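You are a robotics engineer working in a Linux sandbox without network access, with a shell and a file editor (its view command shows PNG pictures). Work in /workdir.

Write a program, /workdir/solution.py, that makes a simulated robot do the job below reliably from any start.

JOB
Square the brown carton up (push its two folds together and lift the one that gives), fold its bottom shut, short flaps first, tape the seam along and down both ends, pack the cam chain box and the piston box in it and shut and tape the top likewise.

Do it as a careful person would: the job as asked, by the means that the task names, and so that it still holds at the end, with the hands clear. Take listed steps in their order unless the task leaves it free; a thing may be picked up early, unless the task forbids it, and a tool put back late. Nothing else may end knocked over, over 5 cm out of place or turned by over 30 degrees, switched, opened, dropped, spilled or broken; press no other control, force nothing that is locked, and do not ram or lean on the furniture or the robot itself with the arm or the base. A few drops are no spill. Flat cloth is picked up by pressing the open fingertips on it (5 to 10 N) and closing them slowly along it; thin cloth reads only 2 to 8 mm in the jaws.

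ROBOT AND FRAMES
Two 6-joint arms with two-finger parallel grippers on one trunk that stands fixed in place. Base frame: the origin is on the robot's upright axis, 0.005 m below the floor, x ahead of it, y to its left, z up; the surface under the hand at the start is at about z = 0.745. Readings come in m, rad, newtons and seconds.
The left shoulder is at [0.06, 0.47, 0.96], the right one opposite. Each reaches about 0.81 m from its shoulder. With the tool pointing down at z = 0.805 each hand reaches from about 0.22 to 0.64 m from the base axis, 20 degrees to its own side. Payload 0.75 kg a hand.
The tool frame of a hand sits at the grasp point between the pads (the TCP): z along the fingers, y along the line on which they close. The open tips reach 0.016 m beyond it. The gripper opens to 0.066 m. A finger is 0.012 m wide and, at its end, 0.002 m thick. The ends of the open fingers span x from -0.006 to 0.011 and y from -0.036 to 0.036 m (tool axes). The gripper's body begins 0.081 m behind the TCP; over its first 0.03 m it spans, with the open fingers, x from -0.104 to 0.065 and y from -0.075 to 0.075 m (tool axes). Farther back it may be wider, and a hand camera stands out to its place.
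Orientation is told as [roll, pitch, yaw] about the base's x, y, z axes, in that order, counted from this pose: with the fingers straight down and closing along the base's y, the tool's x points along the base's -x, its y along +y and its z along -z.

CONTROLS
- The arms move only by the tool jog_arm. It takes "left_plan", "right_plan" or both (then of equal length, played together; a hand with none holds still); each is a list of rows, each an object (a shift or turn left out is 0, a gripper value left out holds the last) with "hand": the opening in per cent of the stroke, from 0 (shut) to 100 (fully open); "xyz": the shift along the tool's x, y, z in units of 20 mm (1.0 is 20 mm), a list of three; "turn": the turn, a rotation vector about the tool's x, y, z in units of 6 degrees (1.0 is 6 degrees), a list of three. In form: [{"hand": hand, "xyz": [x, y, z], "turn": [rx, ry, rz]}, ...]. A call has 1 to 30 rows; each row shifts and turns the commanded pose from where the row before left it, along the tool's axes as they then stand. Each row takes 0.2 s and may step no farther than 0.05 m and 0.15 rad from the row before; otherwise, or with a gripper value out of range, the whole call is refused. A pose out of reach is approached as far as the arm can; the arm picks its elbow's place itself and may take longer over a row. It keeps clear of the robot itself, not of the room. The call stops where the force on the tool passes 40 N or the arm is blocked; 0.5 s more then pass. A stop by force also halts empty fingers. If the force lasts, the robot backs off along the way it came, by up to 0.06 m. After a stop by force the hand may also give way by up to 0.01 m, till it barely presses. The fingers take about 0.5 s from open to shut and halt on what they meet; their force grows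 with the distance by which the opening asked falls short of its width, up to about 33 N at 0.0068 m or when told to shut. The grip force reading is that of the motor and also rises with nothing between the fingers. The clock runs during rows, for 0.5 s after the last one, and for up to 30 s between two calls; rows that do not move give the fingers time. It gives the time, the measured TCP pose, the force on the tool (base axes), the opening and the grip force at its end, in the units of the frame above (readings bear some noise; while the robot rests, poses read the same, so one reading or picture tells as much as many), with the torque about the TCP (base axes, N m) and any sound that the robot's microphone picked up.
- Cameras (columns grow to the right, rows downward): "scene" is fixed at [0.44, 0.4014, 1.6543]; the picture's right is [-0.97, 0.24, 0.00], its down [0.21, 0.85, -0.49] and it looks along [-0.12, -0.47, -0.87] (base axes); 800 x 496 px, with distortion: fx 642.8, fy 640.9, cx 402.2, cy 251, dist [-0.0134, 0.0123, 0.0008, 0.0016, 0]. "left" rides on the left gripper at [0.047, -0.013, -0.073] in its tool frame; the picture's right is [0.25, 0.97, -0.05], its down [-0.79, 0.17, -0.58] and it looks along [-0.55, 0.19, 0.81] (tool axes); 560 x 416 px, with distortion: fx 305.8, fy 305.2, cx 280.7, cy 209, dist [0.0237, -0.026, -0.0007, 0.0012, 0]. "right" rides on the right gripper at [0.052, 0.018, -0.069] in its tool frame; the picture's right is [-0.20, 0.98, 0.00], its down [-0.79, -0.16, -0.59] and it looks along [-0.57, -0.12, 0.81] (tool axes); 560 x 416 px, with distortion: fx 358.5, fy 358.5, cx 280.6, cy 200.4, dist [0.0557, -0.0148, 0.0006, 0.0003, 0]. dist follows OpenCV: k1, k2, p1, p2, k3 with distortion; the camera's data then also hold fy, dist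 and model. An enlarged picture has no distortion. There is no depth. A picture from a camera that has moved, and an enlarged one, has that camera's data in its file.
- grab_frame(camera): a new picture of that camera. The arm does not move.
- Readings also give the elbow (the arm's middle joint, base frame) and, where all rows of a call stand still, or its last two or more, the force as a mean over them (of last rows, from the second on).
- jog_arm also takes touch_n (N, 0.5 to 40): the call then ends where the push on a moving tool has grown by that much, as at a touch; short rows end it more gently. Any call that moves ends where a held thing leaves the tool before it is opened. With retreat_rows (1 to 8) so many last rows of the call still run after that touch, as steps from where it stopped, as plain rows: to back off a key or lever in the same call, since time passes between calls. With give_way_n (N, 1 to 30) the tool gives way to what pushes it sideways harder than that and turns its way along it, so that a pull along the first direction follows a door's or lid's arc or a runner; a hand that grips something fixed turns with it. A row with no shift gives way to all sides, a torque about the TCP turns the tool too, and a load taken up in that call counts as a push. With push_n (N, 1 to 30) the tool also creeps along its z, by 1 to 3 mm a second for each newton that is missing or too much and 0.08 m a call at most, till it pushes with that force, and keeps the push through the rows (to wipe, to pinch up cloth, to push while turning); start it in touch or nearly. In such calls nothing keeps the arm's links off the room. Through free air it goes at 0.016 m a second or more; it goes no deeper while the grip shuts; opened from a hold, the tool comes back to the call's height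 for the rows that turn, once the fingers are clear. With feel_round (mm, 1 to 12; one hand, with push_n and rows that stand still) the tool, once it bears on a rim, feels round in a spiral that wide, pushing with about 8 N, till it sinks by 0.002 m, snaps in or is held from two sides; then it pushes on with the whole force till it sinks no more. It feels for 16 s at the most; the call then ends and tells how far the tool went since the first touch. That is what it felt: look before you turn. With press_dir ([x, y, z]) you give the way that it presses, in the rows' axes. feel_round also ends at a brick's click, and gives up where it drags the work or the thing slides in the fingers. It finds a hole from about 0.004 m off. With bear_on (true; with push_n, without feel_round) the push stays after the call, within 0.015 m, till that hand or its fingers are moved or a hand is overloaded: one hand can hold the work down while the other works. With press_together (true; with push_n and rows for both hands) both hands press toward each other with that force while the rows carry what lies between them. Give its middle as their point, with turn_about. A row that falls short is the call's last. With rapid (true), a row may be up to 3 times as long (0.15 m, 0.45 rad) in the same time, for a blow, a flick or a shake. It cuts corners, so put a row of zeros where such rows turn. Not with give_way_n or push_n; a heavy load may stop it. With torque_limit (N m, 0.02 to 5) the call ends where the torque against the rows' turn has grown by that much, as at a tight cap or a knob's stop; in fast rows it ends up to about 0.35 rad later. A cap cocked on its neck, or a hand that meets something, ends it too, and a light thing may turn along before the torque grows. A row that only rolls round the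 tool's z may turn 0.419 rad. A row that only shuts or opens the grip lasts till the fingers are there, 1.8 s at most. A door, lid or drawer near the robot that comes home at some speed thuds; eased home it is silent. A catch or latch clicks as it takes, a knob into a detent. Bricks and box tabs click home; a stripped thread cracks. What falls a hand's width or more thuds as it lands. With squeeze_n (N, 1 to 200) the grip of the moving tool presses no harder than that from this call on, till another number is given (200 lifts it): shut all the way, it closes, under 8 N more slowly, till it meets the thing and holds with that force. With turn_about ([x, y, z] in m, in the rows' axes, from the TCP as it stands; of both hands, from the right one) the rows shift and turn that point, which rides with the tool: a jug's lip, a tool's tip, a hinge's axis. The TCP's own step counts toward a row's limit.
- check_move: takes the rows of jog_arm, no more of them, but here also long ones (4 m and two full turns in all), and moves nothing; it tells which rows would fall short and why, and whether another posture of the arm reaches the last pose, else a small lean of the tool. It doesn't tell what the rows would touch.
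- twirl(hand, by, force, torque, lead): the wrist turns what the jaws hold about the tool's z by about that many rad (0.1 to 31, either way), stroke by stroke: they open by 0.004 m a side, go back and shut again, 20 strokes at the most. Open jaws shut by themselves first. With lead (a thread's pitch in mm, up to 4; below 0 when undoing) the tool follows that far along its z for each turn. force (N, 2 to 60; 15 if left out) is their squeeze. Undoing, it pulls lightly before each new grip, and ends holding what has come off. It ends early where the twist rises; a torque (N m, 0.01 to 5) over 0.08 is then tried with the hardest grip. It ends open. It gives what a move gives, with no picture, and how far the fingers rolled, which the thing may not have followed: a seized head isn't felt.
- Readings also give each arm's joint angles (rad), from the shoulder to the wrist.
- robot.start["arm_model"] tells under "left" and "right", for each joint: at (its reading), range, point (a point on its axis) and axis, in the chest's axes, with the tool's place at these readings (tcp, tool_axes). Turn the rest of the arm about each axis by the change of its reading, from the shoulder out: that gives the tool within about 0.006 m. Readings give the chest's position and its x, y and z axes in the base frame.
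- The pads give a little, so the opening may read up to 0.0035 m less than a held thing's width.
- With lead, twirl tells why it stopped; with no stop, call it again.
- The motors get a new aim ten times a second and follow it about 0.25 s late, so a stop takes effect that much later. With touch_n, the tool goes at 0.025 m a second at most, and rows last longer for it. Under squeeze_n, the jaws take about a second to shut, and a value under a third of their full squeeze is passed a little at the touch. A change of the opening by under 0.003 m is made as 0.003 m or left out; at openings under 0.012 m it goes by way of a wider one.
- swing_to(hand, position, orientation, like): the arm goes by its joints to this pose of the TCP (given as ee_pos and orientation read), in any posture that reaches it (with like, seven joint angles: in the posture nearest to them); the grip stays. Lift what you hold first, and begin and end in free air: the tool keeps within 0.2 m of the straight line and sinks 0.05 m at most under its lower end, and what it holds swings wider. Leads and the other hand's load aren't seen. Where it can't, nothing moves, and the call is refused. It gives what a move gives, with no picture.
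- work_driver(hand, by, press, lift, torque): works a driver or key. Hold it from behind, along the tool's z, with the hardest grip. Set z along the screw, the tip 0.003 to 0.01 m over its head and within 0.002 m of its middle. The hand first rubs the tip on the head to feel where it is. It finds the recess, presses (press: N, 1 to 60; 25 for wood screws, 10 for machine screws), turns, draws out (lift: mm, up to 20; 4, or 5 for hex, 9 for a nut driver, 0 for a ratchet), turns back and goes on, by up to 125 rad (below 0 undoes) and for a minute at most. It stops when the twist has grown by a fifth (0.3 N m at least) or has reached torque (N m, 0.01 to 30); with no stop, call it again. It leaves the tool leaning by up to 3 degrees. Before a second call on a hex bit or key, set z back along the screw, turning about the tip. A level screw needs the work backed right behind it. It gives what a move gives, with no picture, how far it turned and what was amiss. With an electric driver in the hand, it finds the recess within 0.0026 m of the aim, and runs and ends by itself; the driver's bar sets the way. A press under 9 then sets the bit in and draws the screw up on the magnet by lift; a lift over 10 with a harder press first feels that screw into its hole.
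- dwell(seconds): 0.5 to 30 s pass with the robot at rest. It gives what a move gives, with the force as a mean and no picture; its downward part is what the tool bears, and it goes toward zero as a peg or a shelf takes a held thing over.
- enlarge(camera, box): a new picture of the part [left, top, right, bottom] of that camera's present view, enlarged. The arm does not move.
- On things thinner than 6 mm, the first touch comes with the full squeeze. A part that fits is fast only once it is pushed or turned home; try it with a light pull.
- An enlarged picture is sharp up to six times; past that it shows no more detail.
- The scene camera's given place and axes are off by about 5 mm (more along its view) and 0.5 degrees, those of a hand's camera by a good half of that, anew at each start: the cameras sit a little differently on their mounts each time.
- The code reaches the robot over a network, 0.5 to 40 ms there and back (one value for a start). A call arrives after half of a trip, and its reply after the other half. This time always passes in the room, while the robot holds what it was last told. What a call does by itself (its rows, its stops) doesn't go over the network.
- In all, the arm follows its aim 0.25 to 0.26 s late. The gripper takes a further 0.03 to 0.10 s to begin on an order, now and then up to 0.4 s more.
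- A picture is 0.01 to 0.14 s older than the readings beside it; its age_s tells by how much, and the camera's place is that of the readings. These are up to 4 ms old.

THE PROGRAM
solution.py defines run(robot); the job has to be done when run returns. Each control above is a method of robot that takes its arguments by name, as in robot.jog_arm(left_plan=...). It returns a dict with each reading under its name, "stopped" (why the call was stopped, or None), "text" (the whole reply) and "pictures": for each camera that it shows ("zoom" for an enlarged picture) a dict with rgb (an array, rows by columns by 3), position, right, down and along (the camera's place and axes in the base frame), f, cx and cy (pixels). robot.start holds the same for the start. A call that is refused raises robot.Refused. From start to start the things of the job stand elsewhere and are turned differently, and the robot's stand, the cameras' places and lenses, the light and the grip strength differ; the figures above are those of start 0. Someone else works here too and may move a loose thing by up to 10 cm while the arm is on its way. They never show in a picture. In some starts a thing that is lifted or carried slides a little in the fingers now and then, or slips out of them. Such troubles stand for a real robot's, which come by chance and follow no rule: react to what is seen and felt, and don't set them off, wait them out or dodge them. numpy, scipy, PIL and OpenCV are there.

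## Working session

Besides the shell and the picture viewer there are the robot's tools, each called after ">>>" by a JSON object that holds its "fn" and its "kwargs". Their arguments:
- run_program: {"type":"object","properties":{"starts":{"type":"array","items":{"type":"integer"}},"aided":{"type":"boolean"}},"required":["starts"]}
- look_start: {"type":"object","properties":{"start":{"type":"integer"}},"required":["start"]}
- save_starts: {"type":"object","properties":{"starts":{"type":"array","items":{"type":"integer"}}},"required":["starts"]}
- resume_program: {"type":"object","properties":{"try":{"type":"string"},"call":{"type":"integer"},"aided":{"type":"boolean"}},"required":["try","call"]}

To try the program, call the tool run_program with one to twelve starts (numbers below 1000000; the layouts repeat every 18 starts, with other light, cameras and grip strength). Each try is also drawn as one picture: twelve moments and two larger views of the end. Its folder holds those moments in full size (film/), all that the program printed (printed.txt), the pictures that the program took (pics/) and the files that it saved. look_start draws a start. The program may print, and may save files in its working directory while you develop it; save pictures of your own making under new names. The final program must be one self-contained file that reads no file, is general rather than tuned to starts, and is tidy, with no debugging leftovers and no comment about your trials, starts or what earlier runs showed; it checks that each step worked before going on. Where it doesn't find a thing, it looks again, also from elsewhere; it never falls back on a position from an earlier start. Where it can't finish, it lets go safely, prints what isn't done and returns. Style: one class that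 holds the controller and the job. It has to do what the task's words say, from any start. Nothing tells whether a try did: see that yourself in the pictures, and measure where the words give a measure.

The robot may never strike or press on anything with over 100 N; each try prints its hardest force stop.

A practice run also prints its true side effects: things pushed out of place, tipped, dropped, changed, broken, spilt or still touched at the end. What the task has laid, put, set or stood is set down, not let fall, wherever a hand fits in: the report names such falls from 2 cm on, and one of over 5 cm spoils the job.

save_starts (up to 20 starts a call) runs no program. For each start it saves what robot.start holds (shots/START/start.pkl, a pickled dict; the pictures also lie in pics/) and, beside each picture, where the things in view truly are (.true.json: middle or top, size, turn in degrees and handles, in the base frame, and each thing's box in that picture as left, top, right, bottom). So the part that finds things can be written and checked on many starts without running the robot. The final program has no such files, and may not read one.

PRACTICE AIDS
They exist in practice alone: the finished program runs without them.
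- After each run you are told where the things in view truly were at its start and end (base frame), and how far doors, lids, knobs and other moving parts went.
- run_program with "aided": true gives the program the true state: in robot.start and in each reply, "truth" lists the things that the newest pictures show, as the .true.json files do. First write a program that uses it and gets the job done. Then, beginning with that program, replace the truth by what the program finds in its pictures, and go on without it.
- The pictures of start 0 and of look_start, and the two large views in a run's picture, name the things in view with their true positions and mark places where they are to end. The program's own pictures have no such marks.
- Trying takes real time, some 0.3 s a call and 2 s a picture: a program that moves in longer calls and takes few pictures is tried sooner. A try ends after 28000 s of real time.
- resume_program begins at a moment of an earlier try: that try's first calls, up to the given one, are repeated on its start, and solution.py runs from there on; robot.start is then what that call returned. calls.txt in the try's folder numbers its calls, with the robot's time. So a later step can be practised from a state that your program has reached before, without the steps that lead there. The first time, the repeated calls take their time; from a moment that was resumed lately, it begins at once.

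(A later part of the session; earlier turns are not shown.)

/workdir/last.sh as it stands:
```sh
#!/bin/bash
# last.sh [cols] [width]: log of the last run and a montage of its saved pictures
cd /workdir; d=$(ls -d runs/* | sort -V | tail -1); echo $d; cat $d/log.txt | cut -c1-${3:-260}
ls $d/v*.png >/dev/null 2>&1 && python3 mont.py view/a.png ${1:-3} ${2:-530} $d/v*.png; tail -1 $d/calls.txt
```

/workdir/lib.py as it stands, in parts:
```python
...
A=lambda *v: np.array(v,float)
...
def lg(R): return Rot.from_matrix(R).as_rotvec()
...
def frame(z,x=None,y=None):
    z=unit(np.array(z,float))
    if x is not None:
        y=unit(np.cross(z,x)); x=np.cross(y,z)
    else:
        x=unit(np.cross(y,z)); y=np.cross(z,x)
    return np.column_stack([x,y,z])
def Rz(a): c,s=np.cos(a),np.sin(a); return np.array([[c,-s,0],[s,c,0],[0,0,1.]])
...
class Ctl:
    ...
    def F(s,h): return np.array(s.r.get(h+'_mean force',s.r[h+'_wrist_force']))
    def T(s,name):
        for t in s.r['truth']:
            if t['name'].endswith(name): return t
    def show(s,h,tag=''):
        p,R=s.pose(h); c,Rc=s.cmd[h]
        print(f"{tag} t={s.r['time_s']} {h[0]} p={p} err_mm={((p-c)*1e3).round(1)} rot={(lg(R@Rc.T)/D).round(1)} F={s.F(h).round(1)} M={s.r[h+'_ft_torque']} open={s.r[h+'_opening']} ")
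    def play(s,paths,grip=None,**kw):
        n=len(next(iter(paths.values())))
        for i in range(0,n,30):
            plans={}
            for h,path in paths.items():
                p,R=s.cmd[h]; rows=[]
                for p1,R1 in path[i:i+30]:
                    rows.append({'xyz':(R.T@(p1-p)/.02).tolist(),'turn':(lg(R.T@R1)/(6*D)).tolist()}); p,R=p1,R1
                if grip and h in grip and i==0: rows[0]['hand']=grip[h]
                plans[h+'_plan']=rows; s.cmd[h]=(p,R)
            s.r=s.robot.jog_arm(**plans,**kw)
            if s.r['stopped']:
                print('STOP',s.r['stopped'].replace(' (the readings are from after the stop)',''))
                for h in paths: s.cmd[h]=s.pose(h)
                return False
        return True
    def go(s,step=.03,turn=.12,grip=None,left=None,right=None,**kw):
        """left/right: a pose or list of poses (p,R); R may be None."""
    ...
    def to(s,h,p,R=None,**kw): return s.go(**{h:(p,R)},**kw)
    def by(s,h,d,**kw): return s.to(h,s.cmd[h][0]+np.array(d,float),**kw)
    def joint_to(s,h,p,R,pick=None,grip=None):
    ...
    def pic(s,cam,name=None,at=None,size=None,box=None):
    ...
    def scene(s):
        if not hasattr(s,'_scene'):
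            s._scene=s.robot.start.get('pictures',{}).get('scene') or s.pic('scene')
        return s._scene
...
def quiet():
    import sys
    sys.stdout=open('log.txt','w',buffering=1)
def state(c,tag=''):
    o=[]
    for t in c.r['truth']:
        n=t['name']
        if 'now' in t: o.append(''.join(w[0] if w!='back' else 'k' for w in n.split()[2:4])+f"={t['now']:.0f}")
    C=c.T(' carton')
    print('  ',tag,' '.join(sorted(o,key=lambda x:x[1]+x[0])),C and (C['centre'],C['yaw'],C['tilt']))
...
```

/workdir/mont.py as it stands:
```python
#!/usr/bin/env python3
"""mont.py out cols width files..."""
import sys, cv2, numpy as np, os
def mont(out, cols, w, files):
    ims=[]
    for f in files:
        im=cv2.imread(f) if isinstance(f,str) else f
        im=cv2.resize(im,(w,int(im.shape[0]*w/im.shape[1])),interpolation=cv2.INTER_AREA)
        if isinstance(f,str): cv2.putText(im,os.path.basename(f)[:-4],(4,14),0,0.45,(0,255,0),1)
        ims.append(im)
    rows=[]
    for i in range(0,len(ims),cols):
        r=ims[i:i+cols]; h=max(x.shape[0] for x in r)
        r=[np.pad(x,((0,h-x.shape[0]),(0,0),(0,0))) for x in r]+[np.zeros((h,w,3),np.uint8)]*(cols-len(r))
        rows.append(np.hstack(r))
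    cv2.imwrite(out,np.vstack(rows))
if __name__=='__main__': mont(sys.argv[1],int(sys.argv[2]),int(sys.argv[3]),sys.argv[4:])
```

>>> {"fn": "run_program", "kwargs": {"starts": [14], "aided": true}}

```text
start 14: the program ran to its end; ended at 30 s after 24 calls; force stops 0; side effects: none; picture: runs/007_start14/film.png
truly, at the start (base frame, m): brown carton middle [0.39, -0.14, 0.749], turned -87.0 degrees; cam chain box middle [0.37, 0.198, 0.761], turned -102.0 degrees; brown carton inside top [0.346, -0.142, 0.836], turned -87.0 degrees; piston box middle [0.479, 0.224, 0.773], turned -32.0 degrees; brown carton left wall middle [0.389, -0.105, 0.756], turned to 2.0 degrees (shut 90.0, open 0.0); brown carton left bottom flap middle [0.299, -0.109, 0.756], turned to 0.0 degrees (shut 90.0, open 0.0); brown carton front bottom flap middle [0.297, -0.145, 0.749], turned to 0.0 degrees (shut 90.0, open 0.0); brown carton left top flap middle [0.479, -0.101, 0.756], turned to 0.0 degrees (shut 90.0, open 0.0); brown carton front top flap middle [0.484, -0.136, 0.749], turned to 0.0 degrees (shut 90.0, open 0.0); brown carton back wall middle [0.398, -0.31, 0.759], turned to 178.0 degrees (shut 90.0, open 0.0); brown carton back bottom flap middle [0.305, -0.314, 0.759], turned to 0.0 degrees (shut 90.0, open 0.0); brown carton back top flap middle [0.492, -0.306, 0.759], turned to 0.0 degrees (shut 90.0, open 0.0); brown carton right wall middle [0.4, -0.345, 0.752], turned to 2.0 degrees (shut 90.0, open 0.0); brown carton right bottom flap middle [0.31, -0.349, 0.752], turned to -0.0 degrees (shut 90.0, open 0.0); brown carton right top flap middle [0.49, -0.341, 0.752], turned to -0.0 degrees (shut 90.0, open 0.0); red tape gun middle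 [0.438, -0.503, 0.776], turned -14.0 degrees
truly, at the end (base frame, m): brown carton middle [0.39, -0.14, 0.749], turned -87.0 degrees; cam chain box middle [0.37, 0.198, 0.761], turned -102.0 degrees; brown carton inside top [0.346, -0.142, 0.836], turned -87.0 degrees; piston box middle [0.479, 0.224, 0.773], turned -32.0 degrees; brown carton left wall middle [0.389, -0.105, 0.756], turned to 2.0 degrees (shut 90.0, open 0.0); brown carton left bottom flap middle [0.299, -0.109, 0.756], turned to 0.0 degrees (shut 90.0, open 0.0); brown carton left top flap middle [0.479, -0.101, 0.756], turned to 0.0 degrees (shut 90.0, open 0.0); brown carton front bottom flap middle [0.297, -0.145, 0.749], turned to 0.0 degrees (shut 90.0, open 0.0); brown carton front top flap middle [0.484, -0.136, 0.749], turned to 0.0 degrees (shut 90.0, open 0.0); brown carton back wall middle [0.398, -0.31, 0.759], turned to 178.0 degrees (shut 90.0, open 0.0); brown carton right wall middle [0.4, -0.345, 0.752], turned to 2.0 degrees (shut 90.0, open 0.0); brown carton back bottom flap middle [0.305, -0.314, 0.759], turned to 0.0 degrees (shut 90.0, open 0.0); brown carton back top flap middle [0.492, -0.306, 0.759], turned to 0.0 degrees (shut 90.0, open 0.0); brown carton right bottom flap middle [0.31, -0.349, 0.752], turned to -0.0 degrees (shut 90.0, open 0.0); brown carton right top flap middle [0.49, -0.341, 0.752], turned to -0.0 degrees (shut 90.0, open 0.0); red tape gun middle [0.438, -0.503, 0.776], turned -14.0 degrees
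truly, parts that move: brown carton left wall turns from 90 (shut) to 0 (open) degrees: 2 at the start, 2 to 2 on the way, 2 at the end; brown carton left bottom flap turns from 90 (shut) to 0 (open) degrees: 0 at the start, 0 to 0 on the way, 0 at the end; brown carton front bottom flap turns from 90 (shut) to 0 (open) degrees: 0 at the start, 0 to 0 on the way, 0 at the end; brown carton left top flap turns from 90 (shut) to 0 (open) degrees: 0 at the start, 0 to 0 on the way, 0 at the end; brown carton front top flap turns from 90 (shut) to 0 (open) degrees: 0 at the start, 0 to 0 on the way, 0 at the end; brown carton back wall turns from 90 (shut) to 0 (open) degrees: 178 at the start, 178 to 178 on the way, 178 at the end; brown carton back bottom flap turns from 90 (shut) to 0 (open) degrees: 0 at the start, 0 to 0 on the way, 0 at the end; brown carton back top flap turns from 90 (shut) to 0 (open) degrees: 0 at the start, 0 to 0 on the way, 0 at the end
```

```bash
cd /workdir && ./last.sh 3 530
```

```text
runs/007_start14
STOP stopped in row 14 (left hand): the force on the tool changed by as much as was asked; the commanded pose now lies on the row's line, as far along as the tool got
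touch t=12.3 l p=[0.3812 0.008  0.7638] err_mm=[0. 0. 0.] rot=[0. 0. 0.] F=[-0.8  1.9 -1.5] M=[-0.34, 0.03, -0.28] open=0.0659 
STOP stopped in row 3 (right hand): the force on the tool changed by as much as was asked; the commanded pose now lies on the row's line, as far along as the tool got
touch t=13.4 r p=[ 0.4001 -0.4478  0.8016] err_mm=[0. 0. 0.] rot=[0. 0. 0.] F=[-4.   0.8 -2.6] M=[-0.03, -0.34, -0.12] open=0.033 
    fb=0 kb=0 lb=0 rb=-0 ft=0 kt=0 lt=0 rt=-0 kw=178 lw=2 rw=2 ([0.39, -0.14, 0.749], -87.0, 0)
 t=14.4 l p=[0.3812 0.0082 0.7637] err_mm=[ 0.   0.2 -0.1] rot=[ 0.2 -0.2 -0.3] F=[-2.7  1.6 -1.5] M=[-0.04, -0.24, 0.03] open=0.0659 
 t=14.4 r p=[ 0.4    -0.4407  0.8017] err_mm=[ 0.3 -0.9  0.1] rot=[-0.   0.1  0.1] F=[ 7.1 -1.6 -0.7] M=[0.09, 0.31, 0.15] open=0.033 
    fb=0 kb=0 lb=0 rb=-0 ft=0 kt=0 lt=0 rt=-0 kw=178 lw=2 rw=2 ([0.39, -0.14, 0.749], -87.0, 0)
 t=15.4 l p=[0.3812 0.0082 0.7637] err_mm=[ 0.   0.2 -0.1] rot=[ 0.2 -0.2 -0.3] F=[-2.3  0.5 -0.8] M=[-0.02, -0.25, 0.09] open=0.0659 
 t=15.4 r p=[ 0.3996 -0.434   0.8013] err_mm=[ 0.3 -2.2 -0.3] rot=[-0.   0.2  0.1] F=[ 9.3 -1.5 -1.1] M=[0.04, 0.27, 0.18] open=0.033 
    fb=0 kb=0 lb=0 rb=-0 ft=0 kt=0 lt=0 rt=-0 kw=178 lw=2 rw=2 ([0.39, -0.14, 0.749], -87.0, 0)
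 t=16.3 l p=[0.3812 0.0082 0.7637] err_mm=[ 0.   0.2 -0.1] rot=[ 0.2 -0.2 -0.4] F=[-3.4  1.3 -0.5] M=[0.04, -0.29, 0.06] open=0.0659 
 t=16.3 r p=[ 0.3989 -0.4258  0.8013] err_mm=[ 0.1 -2.  -0.3] rot=[-0.   0.4  0.1] F=[ 7.5 -1.1 -1.8] M=[0.05, 0.35, 0.23] open=0.033 
    fb=0 kb=0 lb=0 rb=-0 ft=0 kt=0 lt=0 rt=-0 kw=178 lw=2 rw=2 ([0.39, -0.14, 0.749], -87.0, 0)
 t=17.2 l p=[0.3812 0.0082 0.7637] err_mm=[ 0.   0.2 -0.1] rot=[ 0.2 -0.2 -0.4] F=[-1.1  1.   0. ] M=[0.03, -0.31, 0.1] open=0.0659 
 t=17.2 r p=[ 0.3979 -0.4176  0.8003] err_mm=[-0.5 -1.8 -1.3] rot=[-0.1  0.4  0.1] F=[10.  -0.2 -1.7] M=[0.02, 0.32, 0.23] open=0.033 
    fb=0 kb=0 lb=0 rb=-0 ft=0 kt=0 lt=0 rt=-0 kw=178 lw=2 rw=2 ([0.39, -0.14, 0.749], -87.0, 0)
 t=18.1 l p=[0.3812 0.0082 0.7637] err_mm=[ 0.   0.2 -0.1] rot=[ 0.2 -0.2 -0.4] F=[-2.3  0.8 -0.5] M=[-0.01, -0.26, 0.09] open=0.0659 
 t=18.1 r p=[ 0.397  -0.4099  0.8004] err_mm=[-1.  -2.  -1.2] rot=[-0.1  0.5  0.2] F=[ 7.4 -1.3 -3.1] M=[0.03, 0.34, 0.19] open=0.033 
    fb=0 kb=0 lb=0 rb=-0 ft=0 kt=0 lt=0 rt=-0 kw=178 lw=2 rw=2 ([0.39, -0.14, 0.749], -87.0, 0)
 t=19.1 l p=[0.3812 0.0082 0.7637] err_mm=[ 0.   0.2 -0.1] rot=[ 0.2 -0.2 -0.4] F=[-1.6  0.5  0.3] M=[0.01, -0.26, 0.06] open=0.0659 
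 t=19.1 r p=[ 0.3964 -0.4026  0.8003] err_mm=[-1.2 -2.7 -1.3] rot=[-0.1  0.6  0.1] F=[ 6.4 -0.7 -2. ] M=[-0.01, 0.3, 0.22] open=0.033 
    fb=0 kb=0 lb=0 rb=-0 ft=0 kt=0 lt=0 rt=-0 kw=178 lw=2 rw=2 ([0.39, -0.14, 0.749], -87.0, 0)
 t=20.0 l p=[0.3812 0.0082 0.7637] err_mm=[ 0.   0.2 -0.1] rot=[ 0.2 -0.2 -0.4] F=[-2.1  1.1  0. ] M=[0.0, -0.26, 0.07] open=0.0659 
 t=20.0 r p=[ 0.3962 -0.3945  0.8007] err_mm=[-1.  -2.6 -0.9] rot=[-0.2  0.3  0.1] F=[ 5.2  0.  -0.8] M=[-0.04, 0.3, 0.2] open=0.033 
    fb=0 kb=0 lb=0 rb=-0 ft=0 kt=0 lt=0 rt=-0 kw=178 lw=2 rw=2 ([0.39, -0.14, 0.749], -87.0, 0)
6 t=21.3 r p=[ 0.3922 -0.3937  0.8109] err_mm=[-4.9 -2.8 -8.5] rot=[-0.3  1.3 -0.2] F=[ -1.2  -0.5 -10.9] M=[-0.01, -0.34, -0.1] open=0.033 
    fb=0 kb=0 lb=0 rb=-0 ft=0 kt=0 lt=0 rt=-0 kw=178 lw=2 rw=2 ([0.39, -0.14, 0.749], -87.0, 0)
12 t=22.4 r p=[ 0.3925 -0.3905  0.8275] err_mm=[-4.5 -2.3 -9.4] rot=[-0.3  1.3 -0.2] F=[ -0.8  -0.2 -10. ] M=[0.06, -0.36, -0.1] open=0.033 
    fb=0 kb=0 lb=0 rb=-0 ft=0 kt=0 lt=0 rt=-0 kw=178 lw=2 rw=2 ([0.39, -0.14, 0.749], -87.0, 0)
20 t=23.7 r p=[ 0.3918 -0.384   0.8509] err_mm=[-4.8 -2.4 -8.8] rot=[-0.3  1.3 -0.2] F=[-0.8 -0.5 -9.4] M=[0.06, -0.33, -0.1] open=0.033 
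    fb=0 kb=0 lb=0 rb=-0 ft=0 kt=0 lt=0 rt=-0 kw=178 lw=2 rw=2 ([0.39, -0.14, 0.749], -87.0, 0)
30 t=25.2 r p=[ 0.3916 -0.3725  0.8783] err_mm=[-4.4 -3.4 -8.3] rot=[-0.4  1.3 -0.1] F=[ 0.  -0.1 -9.8] M=[0.07, -0.35, -0.15] open=0.033 
    fb=0 kb=0 lb=0 rb=-0 ft=0 kt=0 lt=0 rt=-0 kw=178 lw=2 rw=2 ([0.39, -0.14, 0.749], -87.0, 0)
45 t=27.4 r p=[ 0.3913 -0.344   0.9116] err_mm=[ -3.3  -1.8 -10.2] rot=[-0.6  1.3 -0.1] F=[  0.6  -1.3 -11.4] M=[0.12, -0.36, -0.07] open=0.033 
    fb=0 kb=0 lb=0 rb=-0 ft=0 kt=0 lt=0 rt=-0 kw=178 lw=2 rw=2 ([0.39, -0.14, 0.749], -87.0, 0)
60 t=29.5 r p=[ 0.391  -0.309   0.9391] err_mm=[-1.7 -2.  -9.7] rot=[-0.8  1.3 -0.1] F=[ 0.9 -1.5 -9.2] M=[0.18, -0.33, -0.11] open=0.033 
    fb=0 kb=0 lb=0 rb=-0 ft=0 kt=0 lt=0 rt=-0 kw=178 lw=2 rw=2 ([0.39, -0.14, 0.749], -87.0, 0)
24 29.6 s enlarge
```

View /workdir/view/a.png

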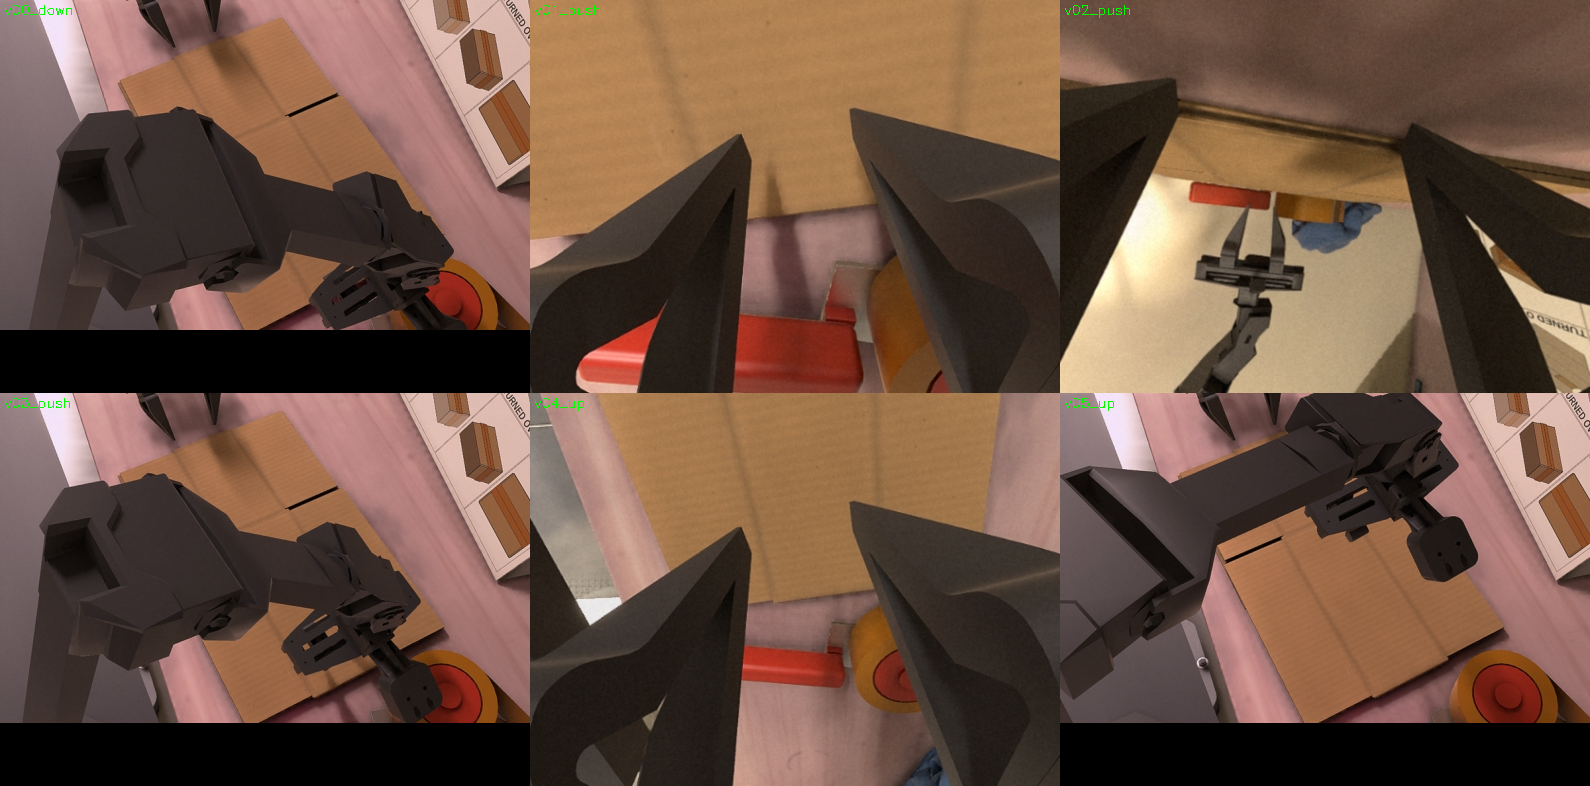

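```bash
cd /workdir && python3 - <<'EOF'
s=open('lib.py').read()
s=s.replace("""            s.r=s.robot.jog_arm(**plans,**kw)
""","""            s.r=s.robot.jog_arm(**plans,**kw)
            pickle.dump((dict(s.cmd),{k:v for k,v in s.r.items() if k!='pictures'},kw),open('trace.pkl','ab'))
""")
s=s.replace("""print(f"{tag} t={s.r['time_s']} {h[0]} p={p} err_mm={((p-c)*1e3).round(1)} rot={(lg(R@Rc.T)/D).round(1)} F={s.F(h).round(1)} M={s.r[h+'_ft_torque']} open={s.r[h+'_opening']} ")""","""f=lambda v,n=0:'('+' '.join(f'{x:.{n}f}' for x in v)+')'
        print(f"{tag} t={s.r['time_s']} {h[0]} p={f(p*1e3)} e={f((p-c)*1e3)} r={f(lg(R@Rc.T)/D)} F={f(s.F(h))} o={s.r[h+'_opening']*1e3:.1f}")""")
open('lib.py','w').write(s)
EOF
cat > solution.py <<'EOF'
import sys; sys.path.insert(0,'/workdir')
from lib import *
def run(robot):
    quiet()
    c=Ctl(robot); S=c.scene()
    C=c.T(' carton'); z0=C['foot_top_z'][0]
    O=A(*C['centre'][:2],z0); u=Rz(C['yaw']*D)@X; v=np.cross(Z,u)   # u: to the right, v: away from robot
    RL=frame(-Z*np.cos(48*D)+u*np.sin(48*D),x=-u); RR=frame(-Z*np.cos(12*D)-u*np.sin(12*D),x=-u)
    a=O-.12*u; b=O+.29*u
    c.joint_to('left',a-.03*u+.08*Z,RL); c.joint_to('right',b+.02*u+.08*Z-.01*v,RR,grip=50)
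    c.go(left=(a-.03*u+.012*Z,None),right=(b+.02*u+.014*Z-.005*v,None),step=.01)
    c.pic('left','down'); state(c)
    for i in range(3):
        c.by('right',-.016*u,step=.004); c.show('left'); c.show('right'); state(c)
    c.pic('right','push'); c.pic('left','push')
    p0=c.cmd['right'][0]
    for th in (6,12,20,30,45,60):
        c.to('right',p0+.17*((np.cos(th*D)-1)*u+np.sin(th*D)*Z),step=.006); c.show('right',str(th)); state(c)
    c.pic('left','up');c.pic('right','up'); c.pic('scene','up',at=O+.1*u,size=.7)
EOF
```

```text
(no output)
```

>>> {"fn": "run_program", "kwargs": {"starts": [14], "aided": true}}

```text
start 14: the program ran to its end; ended at 25 s after 18 calls; force stops 1, the hardest at 40 N; side effects: the hand isn't clear of parts carton; picture: runs/008_start14/film.png
truly, at the start (base frame, m): brown carton middle [0.39, -0.14, 0.749], turned -87.0 degrees; cam chain box middle [0.37, 0.198, 0.761], turned -102.0 degrees; brown carton inside top [0.346, -0.142, 0.836], turned -87.0 degrees; piston box middle [0.479, 0.224, 0.773], turned -32.0 degrees; brown carton left wall middle [0.389, -0.105, 0.756], turned to 2.0 degrees (shut 90.0, open 0.0); brown carton left bottom flap middle [0.299, -0.109, 0.756], turned to 0.0 degrees (shut 90.0, open 0.0); brown carton front bottom flap middle [0.297, -0.145, 0.749], turned to 0.0 degrees (shut 90.0, open 0.0); brown carton left top flap middle [0.479, -0.101, 0.756], turned to 0.0 degrees (shut 90.0, open 0.0); brown carton front top flap middle [0.484, -0.136, 0.749], turned to 0.0 degrees (shut 90.0, open 0.0); brown carton back wall middle [0.398, -0.31, 0.759], turned to 178.0 degrees (shut 90.0, open 0.0); brown carton back bottom flap middle [0.305, -0.314, 0.759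], turned to 0.0 degrees (shut 90.0, open 0.0); brown carton back top flap middle [0.492, -0.306, 0.759], turned to 0.0 degrees (shut 90.0, open 0.0); brown carton right wall middle [0.4, -0.345, 0.752], turned to 2.0 degrees (shut 90.0, open 0.0); brown carton right bottom flap middle [0.31, -0.349, 0.752], turned to -0.0 degrees (shut 90.0, open 0.0); brown carton right top flap middle [0.49, -0.341, 0.752], turned to -0.0 degrees (shut 90.0, open 0.0); red tape gun middle [0.438, -0.503, 0.776], turned -14.0 degrees
truly, at the end (base frame, m): brown carton middle [0.392, -0.117, 0.749], turned -87.0 degrees; cam chain box middle [0.37, 0.198, 0.761], turned -102.0 degrees; brown carton inside top [0.348, -0.119, 0.836], turned -87.0 degrees; piston box middle [0.479, 0.224, 0.773], turned -32.0 degrees; brown carton left wall middle [0.391, -0.082, 0.756], turned to 2.0 degrees (shut 90.0, open 0.0); brown carton left bottom flap middle [0.301, -0.086, 0.756], turned to 0.2 degrees (shut 90.0, open 0.0); brown carton left top flap middle [0.48, -0.078, 0.756], turned to 0.2 degrees (shut 90.0, open 0.0); brown carton back wall middle [0.401, -0.287, 0.759], turned to 178.0 degrees (shut 90.0, open 0.0); brown carton right wall middle [0.402, -0.322, 0.752], turned to 2.0 degrees (shut 90.0, open 0.0); brown carton back bottom flap middle [0.307, -0.291, 0.759], turned to 0.4 degrees (shut 90.0, open 0.0); brown carton right bottom flap middle [0.312, -0.326, 0.752], turned to -0.1 degrees (shut 90.0, open 0.0); brown carton front bottom flap middle [0.299, -0.122, 0.749], turned to 0.1 degrees (shut 90.0, open 0.0); brown carton front top flap middle [0.486, -0.113, 0.749], turned to -0.0 degrees (shut 90.0, open 0.0); brown carton right top flap middle [0.492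, -0.318, 0.752], turned to -0.0 degrees (shut 90.0, open 0.0); brown carton back top flap middle [0.494, -0.282, 0.759], turned to 0.4 degrees (shut 90.0, open 0.0); red tape gun middle [0.442, -0.507, 0.776], turned -15.0 degrees
truly, parts that move: brown carton left wall turns from 90 (shut) to 0 (open) degrees: 2 at the start, 2 to 2.1 on the way, 2 at the end; brown carton left bottom flap turns from 90 (shut) to 0 (open) degrees: 0 at the start, 0 to 0.2 on the way, 0.2 at the end; brown carton front bottom flap turns from 90 (shut) to 0 (open) degrees: 0 at the start, 0 to 0.1 on the way, 0.1 at the end; brown carton left top flap turns from 90 (shut) to 0 (open) degrees: 0 at the start, 0 to 0.2 on the way, 0.2 at the end; brown carton front top flap turns from 90 (shut) to 0 (open) degrees: 0 at the start, 0 to 0 on the way, -0 at the end; brown carton back wall turns from 90 (shut) to 0 (open) degrees: 178 at the start, 178 to 178 on the way, 178 at the end; brown carton back bottom flap turns from 90 (shut) to 0 (open) degrees: 0 at the start, 0 to 0.4 on the way, 0.4 at the end; brown carton back top flap turns from 90 (shut) to 0 (open) degrees: 0 at the start, 0 to 0.4 on the way, 0.4 at the end
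```

```bash
cd /workdir && ./last.sh 3 430
```

```text
runs/008_start14
    fb=0 kb=0 lb=0 rb=-0 ft=0 kt=0 lt=0 rt=-0 kw=178 lw=2 rw=2 ([0.39, -0.14, 0.749], -87.0, 0)
 t=11.0 l p=(380 9 765) e=(-2 -1 6) r=(-0 0 -0) F=(-9 10 7) o=65.9
 t=11.0 r p=(405 -432 766) e=(4 2 4) r=(1 -1 0) F=(1 -2 7) o=33.0
    fb=0 kb=0 lb=0 rb=-0 ft=0 kt=0 lt=0 rt=-0 kw=178 lw=2 rw=2 ([0.388, -0.128, 0.749], -87.0, 0)
 t=12.3 l p=(383 11 765) e=(1 1 6) r=(-0 0 0) F=(-8 12 9) o=65.9
 t=12.3 r p=(404 -422 766) e=(5 -5 4) r=(1 -1 -1) F=(4 -10 7) o=32.6
    fb=0 kb=0 lb=0 rb=-0 ft=0 kt=0 lt=0 rt=-0 kw=178 lw=2 rw=2 ([0.389, -0.119, 0.749], -87.0, 0)
 t=13.6 l p=(385 13 765) e=(3 3 6) r=(-0 0 0) F=(-9 15 10) o=65.9
 t=13.6 r p=(406 -420 765) e=(7 -18 4) r=(0 -1 -3) F=(2 -24 11) o=32.3
    fb=0 kb=0 lb=0 rb=-0 ft=0 kt=0 lt=0 rt=-0 kw=178 lw=2 rw=2 ([0.391, -0.117, 0.749], -87.0, 0)
6 t=14.8 r p=(403 -419 774) e=(4 -18 -5) r=(-0 0 -3) F=(9 -22 -9) o=33.4
    fb=0 kb=0 lb=0 rb=-0 ft=0 kt=0 lt=0 rt=-0 kw=178 lw=2 rw=2 ([0.391, -0.117, 0.751], -87.0, 1)
12 t=16.0 r p=(401 -418 789) e=(3 -20 -7) r=(-0 1 -3) F=(3 -23 -9) o=33.4
    fb=0 kb=0 lb=0 rb=-0 ft=0 kt=0 lt=0 rt=-0 kw=178 lw=2 rw=2 ([0.39, -0.116, 0.756], -88.0, 3)
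20 t=17.3 r p=(400 -415 812) e=(2 -23 -8) r=(-1 1 -3) F=(2 -26 -7) o=33.3
    fb=0 kb=0 lb=0 rb=-0 ft=0 kt=0 lt=0 rt=-0 kw=178 lw=2 rw=2 ([0.39, -0.116, 0.762], -88.0, 6)
30 t=18.8 r p=(402 -410 840) e=(5 -30 -6) r=(-1 1 -4) F=(3 -31 -5) o=33.4
    fb=0 kb=0 lb=0 rb=-0 ft=0 kt=0 lt=0 rt=-0 kw=178 lw=2 rw=2 ([0.391, -0.114, 0.771], -87.0, 10)
STOP stopped in row 7 (right hand): the force on the tool passed its limit at 40 N; the commanded pose is now the measured one
45 t=20.6 r p=(404 -404 862) e=(0 0 0) r=(0 0 0) F=(6 1 4) o=33.0
    fb=0 kb=0 lb=0 rb=-0 ft=0 kt=0 lt=0 rt=-0 kw=178 lw=2 rw=2 ([0.392, -0.113, 0.777], -87.0, 13)
60 t=24.5 r p=(391 -320 895) e=(-3 -3 -13) r=(-0 2 -0) F=(-0 -1 -10) o=33.0
    fb=0 kb=0 lb=0 rb=-0 ft=-0 kt=0 lt=0 rt=-0 kw=178 lw=2 rw=2 ([0.392, -0.117, 0.749], -87.0, 0)
18 24.6 s enlarge
```

View /workdir/view/a.png

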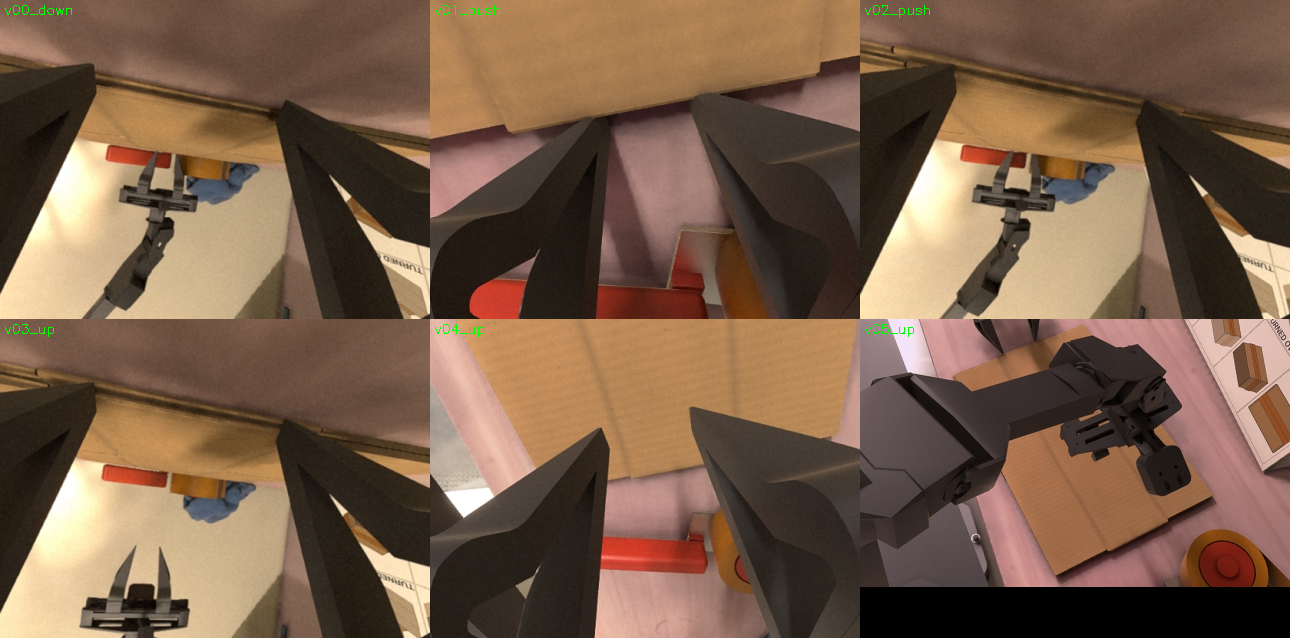

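```bash
cd /workdir && cat runs/008_start14/calls.txt | tr '\n' ';'; cat > solution.py <<'EOF'
import sys; sys.path.insert(0,'/workdir')
from lib import *
def run(robot):
    quiet()
    c=Ctl(robot); S=c.scene()
    C=c.T(' carton'); z0=C['foot_top_z'][0]
    O=A(*C['centre'][:2],z0); u=Rz(C['yaw']*D)@X; v=np.cross(Z,u)   # u: to the right, v: away from robot
    RL=frame(-Z*np.cos(18*D)+u*np.sin(18*D),x=u); RR=frame(-Z*np.cos(35*D)-u*np.sin(35*D),x=u)
    a=O-.12*u; b=O+.29*u
    c.by('left',.1*Z)
    c.joint_to('left',a-.06*u+.1*Z,RL); c.joint_to('right',b+.025*u+.1*Z,frame(-Z-.2*u,x=u),grip=50)
    c.go(left=(a-.06*u+.013*Z,None),right=(b+.025*u+.014*Z,None),step=.01)
    c.by('right',-.055*u,step=.01)
    c.to('right',c.cmd['right'][0]+.006*u,RR)
    c.pic('left','down',box=[100,60,460,260]);c.pic('right','down',box=[160,60,460,260]); state(c)
    for i in range(5):
        c.by('right',-.009*u,step=.004); c.show('left'); c.show('right'); state(c)
    c.pic('left','push',box=[100,60,460,260]);c.pic('right','push',box=[160,60,460,260])
    for th in range(5):
        c.by('right',.008*Z,step=.004); c.show('right',str(th)); state(c)
    c.pic('left','up',box=[100,60,460,260]);c.pic('right','up',box=[160,60,460,260])
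EOF
```

```text
1 4.6 s jog_arm;2 7.7 s jog_arm;3 9.6 s jog_arm;4 9.6 s grab_frame;5 11.0 s jog_arm;6 12.3 s jog_arm;7 13.6 s jog_arm;8 13.7 s grab_frame;9 13.7 s grab_frame;10 14.8 s jog_arm;11 16.0 s jog_arm;12 17.3 s jog_arm;13 18.8 s jog_arm;14 20.6 s jog_arm;15 24.5 s jog_arm;16 24.5 s grab_frame;17 24.6 s grab_frame;18 24.6 s enlarge;
```

>>> {"fn": "resume_program", "kwargs": {"try": "008_start14", "call": 18, "aided": true}}

```text
start 14: the program ran to its end; ended at 53 s after 23 calls; force stops 1, the hardest at 40 N; side effects: parts carton right is still touched; parts carton back is still touched; parts carton left is still touched; parts carton left top is still touched; picture: runs/009_start14/film.png
truly, at the start (base frame, m): brown carton middle [0.39, -0.14, 0.749], turned -87.0 degrees; cam chain box middle [0.37, 0.198, 0.761], turned -102.0 degrees; brown carton inside top [0.346, -0.142, 0.836], turned -87.0 degrees; piston box middle [0.479, 0.224, 0.773], turned -32.0 degrees; brown carton left wall middle [0.389, -0.105, 0.756], turned to 2.0 degrees (shut 90.0, open 0.0); brown carton left bottom flap middle [0.299, -0.109, 0.756], turned to 0.0 degrees (shut 90.0, open 0.0); brown carton front bottom flap middle [0.297, -0.145, 0.749], turned to 0.0 degrees (shut 90.0, open 0.0); brown carton left top flap middle [0.479, -0.101, 0.756], turned to 0.0 degrees (shut 90.0, open 0.0); brown carton front top flap middle [0.484, -0.136, 0.749], turned to 0.0 degrees (shut 90.0, open 0.0); brown carton back wall middle [0.398, -0.31, 0.759], turned to 178.0 degrees (shut 90.0, open 0.0); brown carton back bottom flap middle [0.305, -0.314, 0.759], turned to 0.0 degrees (shut 90.0, open 0.0); brown carton back top flap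 middle [0.492, -0.306, 0.759], turned to 0.0 degrees (shut 90.0, open 0.0); brown carton right wall middle [0.4, -0.345, 0.752], turned to 2.0 degrees (shut 90.0, open 0.0); brown carton right bottom flap middle [0.31, -0.349, 0.752], turned to -0.0 degrees (shut 90.0, open 0.0); brown carton right top flap middle [0.49, -0.341, 0.752], turned to -0.0 degrees (shut 90.0, open 0.0); red tape gun middle [0.438, -0.503, 0.776], turned -14.0 degrees
truly, at the end (base frame, m): brown carton middle [0.377, -0.057, 0.758], turned -86.0 degrees; cam chain box middle [0.37, 0.198, 0.761], turned -102.0 degrees; brown carton inside top [0.332, -0.053, 0.844], turned -86.0 degrees; piston box middle [0.479, 0.224, 0.773], turned -32.0 degrees; brown carton left wall middle [0.374, -0.021, 0.762], turned to 2.1 degrees (shut 90.0, open 0.0); brown carton right wall middle [0.391, -0.261, 0.776], turned to 2.0 degrees (shut 90.0, open 0.0); brown carton left top flap middle [0.464, -0.015, 0.762], turned to 0.3 degrees (shut 90.0, open 0.0); brown carton right top flap middle [0.481, -0.254, 0.775], turned to -0.0 degrees (shut 90.0, open 0.0); brown carton back wall middle [0.388, -0.225, 0.78], turned to 178.0 degrees (shut 90.0, open 0.0); brown carton right bottom flap middle [0.301, -0.267, 0.775], turned to -0.1 degrees (shut 90.0, open 0.0); brown carton left bottom flap middle [0.284, -0.027, 0.762], turned to 0.1 degrees (shut 90.0, open 0.0); brown carton front top flap middle [0.47, -0.05, 0.758], turned to -0.1 degrees (shut 90.0, open 0.0); brown carton back top flap middle [0.482, -0.218, 0.779], turned to 0.4 degrees (shut 90.0, open 0.0); brown carton back bottom flap middle [0.295, -0.231, 0.78], turned to 0.4 degrees (shut 90.0, open 0.0); red tape gun middle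 [0.442, -0.507, 0.776], turned -15.0 degrees; brown carton front bottom flap middle [0.283, -0.063, 0.758], turned to 0.1 degrees (shut 90.0, open 0.0)
truly, parts that move: brown carton left wall turns from 90 (shut) to 0 (open) degrees: 2 at the start, 2 to 2.1 on the way, 2.1 at the end; brown carton left bottom flap turns from 90 (shut) to 0 (open) degrees: 0 at the start, 0 to 0.2 on the way, 0.1 at the end; brown carton front bottom flap turns from 90 (shut) to 0 (open) degrees: 0 at the start, 0 to 0.1 on the way, 0.1 at the end; brown carton left top flap turns from 90 (shut) to 0 (open) degrees: 0 at the start, 0 to 0.3 on the way, 0.3 at the end; brown carton front top flap turns from 90 (shut) to 0 (open) degrees: 0 at the start, -0.1 to 0 on the way, -0.1 at the end; brown carton back wall turns from 90 (shut) to 0 (open) degrees: 178 at the start, 178 to 178 on the way, 178 at the end; brown carton back bottom flap turns from 90 (shut) to 0 (open) degrees: 0 at the start, 0 to 0.4 on the way, 0.4 at the end; brown carton back top flap turns from 90 (shut) to 0 (open) degrees: 0 at the start, 0 to 0.4 on the way, 0.4 at the end
```

```bash
cd /workdir && ./last.sh 2 560
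```

```text
runs/009_start14
    fb=0 kb=0 lb=0 rb=-0 ft=-0 kt=0 lt=0 rt=-0 kw=178 lw=2 rw=2 ([0.381, -0.076, 0.749], -83.0, 0)
 t=43.7 l p=(386 60 769) e=(4 -3 9) r=(-0 -0 0) F=(3 -3 6) o=65.9
 t=43.7 r p=(411 -371 772) e=(6 3 11) r=(0 -1 0) F=(-2 -1 3) o=33.0
    fb=0 kb=0 lb=0 rb=-0 ft=-0 kt=0 lt=0 rt=-0 kw=178 lw=2 rw=2 ([0.38, -0.069, 0.749], -82.0, 0)
 t=44.9 l p=(386 60 769) e=(4 -3 9) r=(-0 -0 0) F=(3 -2 6) o=65.9
 t=44.9 r p=(412 -366 772) e=(7 -2 11) r=(0 -1 -0) F=(-2 -6 4) o=33.0
    fb=0 kb=0 lb=0 rb=-0 ft=0 kt=0 lt=0 rt=-0 kw=178 lw=2 rw=2 ([0.372, -0.064, 0.749], -86.0, 0)
 t=46.0 l p=(387 60 769) e=(4 -2 9) r=(-0 -0 0) F=(2 0 7) o=65.9
 t=46.0 r p=(415 -365 772) e=(11 -9 10) r=(-0 -2 -2) F=(3 -15 5) o=33.0
    fb=0 kb=0 lb=0 rb=-0 ft=0 kt=0 lt=0 rt=-0 kw=178 lw=2 rw=2 ([0.372, -0.064, 0.749], -86.0, 0)
 t=47.1 l p=(388 62 769) e=(5 -1 9) r=(-0 -0 0) F=(3 1 10) o=65.9
 t=47.1 r p=(418 -363 772) e=(14 -16 11) r=(-1 -2 -3) F=(3 -24 6) o=33.0
    fb=0 kb=0 lb=0 rb=-0 ft=0 kt=0 lt=0 rt=-0 kw=178 lw=2 rw=2 ([0.373, -0.062, 0.749], -86.0, 0)
 t=48.2 l p=(389 64 769) e=(7 1 9) r=(-0 -0 -0) F=(3 4 12) o=65.9
 t=48.2 r p=(420 -360 772) e=(16 -23 11) r=(-1 -2 -3) F=(2 -29 7) o=33.0
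    fb=0 kb=0 lb=0 rb=-0 ft=0 kt=0 lt=0 rt=-0 kw=178 lw=2 rw=2 ([0.374, -0.06, 0.749], -86.0, 0)
0 t=49.2 r p=(418 -360 772) e=(15 -22 3) r=(-1 -2 -3) F=(8 -25 -7) o=33.0
    fb=0 kb=0 lb=0 rb=-0 ft=0 kt=0 lt=0 rt=-0 kw=178 lw=2 rw=2 ([0.374, -0.059, 0.749], -86.0, 0)
1 t=50.2 r p=(416 -358 777) e=(13 -20 -0) r=(-1 -1 -3) F=(12 -23 -11) o=33.0
    fb=0 kb=0 lb=0 rb=-0 ft=-0 kt=0 lt=0 rt=-0 kw=178 lw=2 rw=2 ([0.376, -0.057, 0.75], -86.0, 1)
2 t=51.1 r p=(416 -358 784) e=(12 -20 -1) r=(-1 -1 -3) F=(9 -24 -11) o=33.0
    fb=0 kb=0 lb=0 rb=-0 ft=-0 kt=0 lt=0 rt=-0 kw=178 lw=2 rw=2 ([0.376, -0.057, 0.753], -86.0, 2)
3 t=52.0 r p=(416 -356 793) e=(12 -19 0) r=(-1 -1 -3) F=(11 -23 -9) o=33.0
    fb=0 kb=0 lb=0 rb=-0 ft=-0 kt=0 lt=0 rt=-0 kw=178 lw=2 rw=2 ([0.377, -0.057, 0.755], -86.0, 3)
4 t=53.0 r p=(414 -356 802) e=(11 -18 1) r=(-1 -1 -2) F=(8 -21 -9) o=33.0
    fb=0 kb=0 lb=0 rb=-0 ft=-0 kt=0 lt=0 rt=-0 kw=178 lw=2 rw=2 ([0.377, -0.057, 0.758], -86.0, 4)
41 53.0 s enlarge
```

View /workdir/view/a.png

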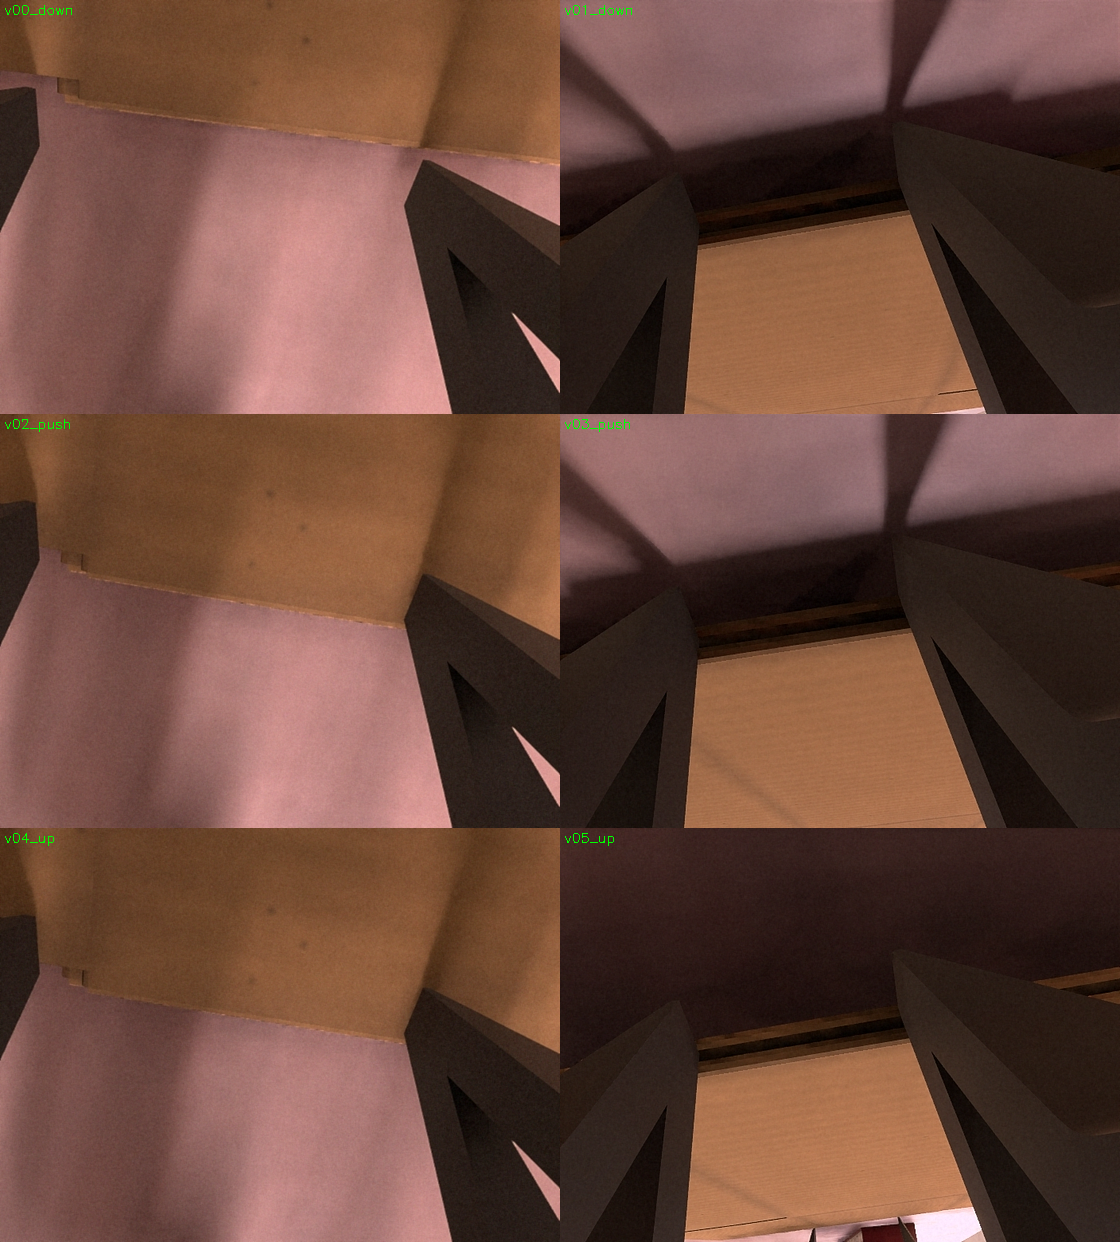

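```bash
cd /workdir && cat > solution.py <<'EOF'
import sys; sys.path.insert(0,'/workdir')
from lib import *
def run(robot):
    quiet()
    c=Ctl(robot); S=c.scene(); z0=.747
    c.by('right',-.03*Z,step=.005); c.by('right',-.02*Y); c.by('left',A(0,.02,.05))
    C=c.T(' carton')
    O=A(*C['centre'][:2],z0); u=Rz(C['yaw']*D)@X; v=np.cross(Z,u)   # u: to the right, v: away from robot
    RL=frame(-Z*np.cos(40*D)+u*np.sin(40*D),x=-v)
    a=O-.12*u; b=O+.29*u
    c.to('left',a-.03*u+.06*Z,RL,grip={'left':0})
    c.by('right',.03*Z)
    c.go(left=(a-.025*u+.012*Z,None),right=(b+.025*u+.017*Z,None),step=.01)
    for i in range(4):
        c.by('right',-.009*u,step=.004); c.show('left'); c.show('right'); state(c)
    for th in range(3):
        c.by('right',.009*Z-.004*u,step=.004); c.show('right',str(th)); state(c)
    for th in range(3):
        c.by('left',.004*u,step=.004); c.show('left'); c.show('right',str(th)); state(c)
    c.pic('left','up',box=[100,60,460,260]);c.pic('right','up',box=[160,60,460,260])
EOF
```

```text
(no output)
```

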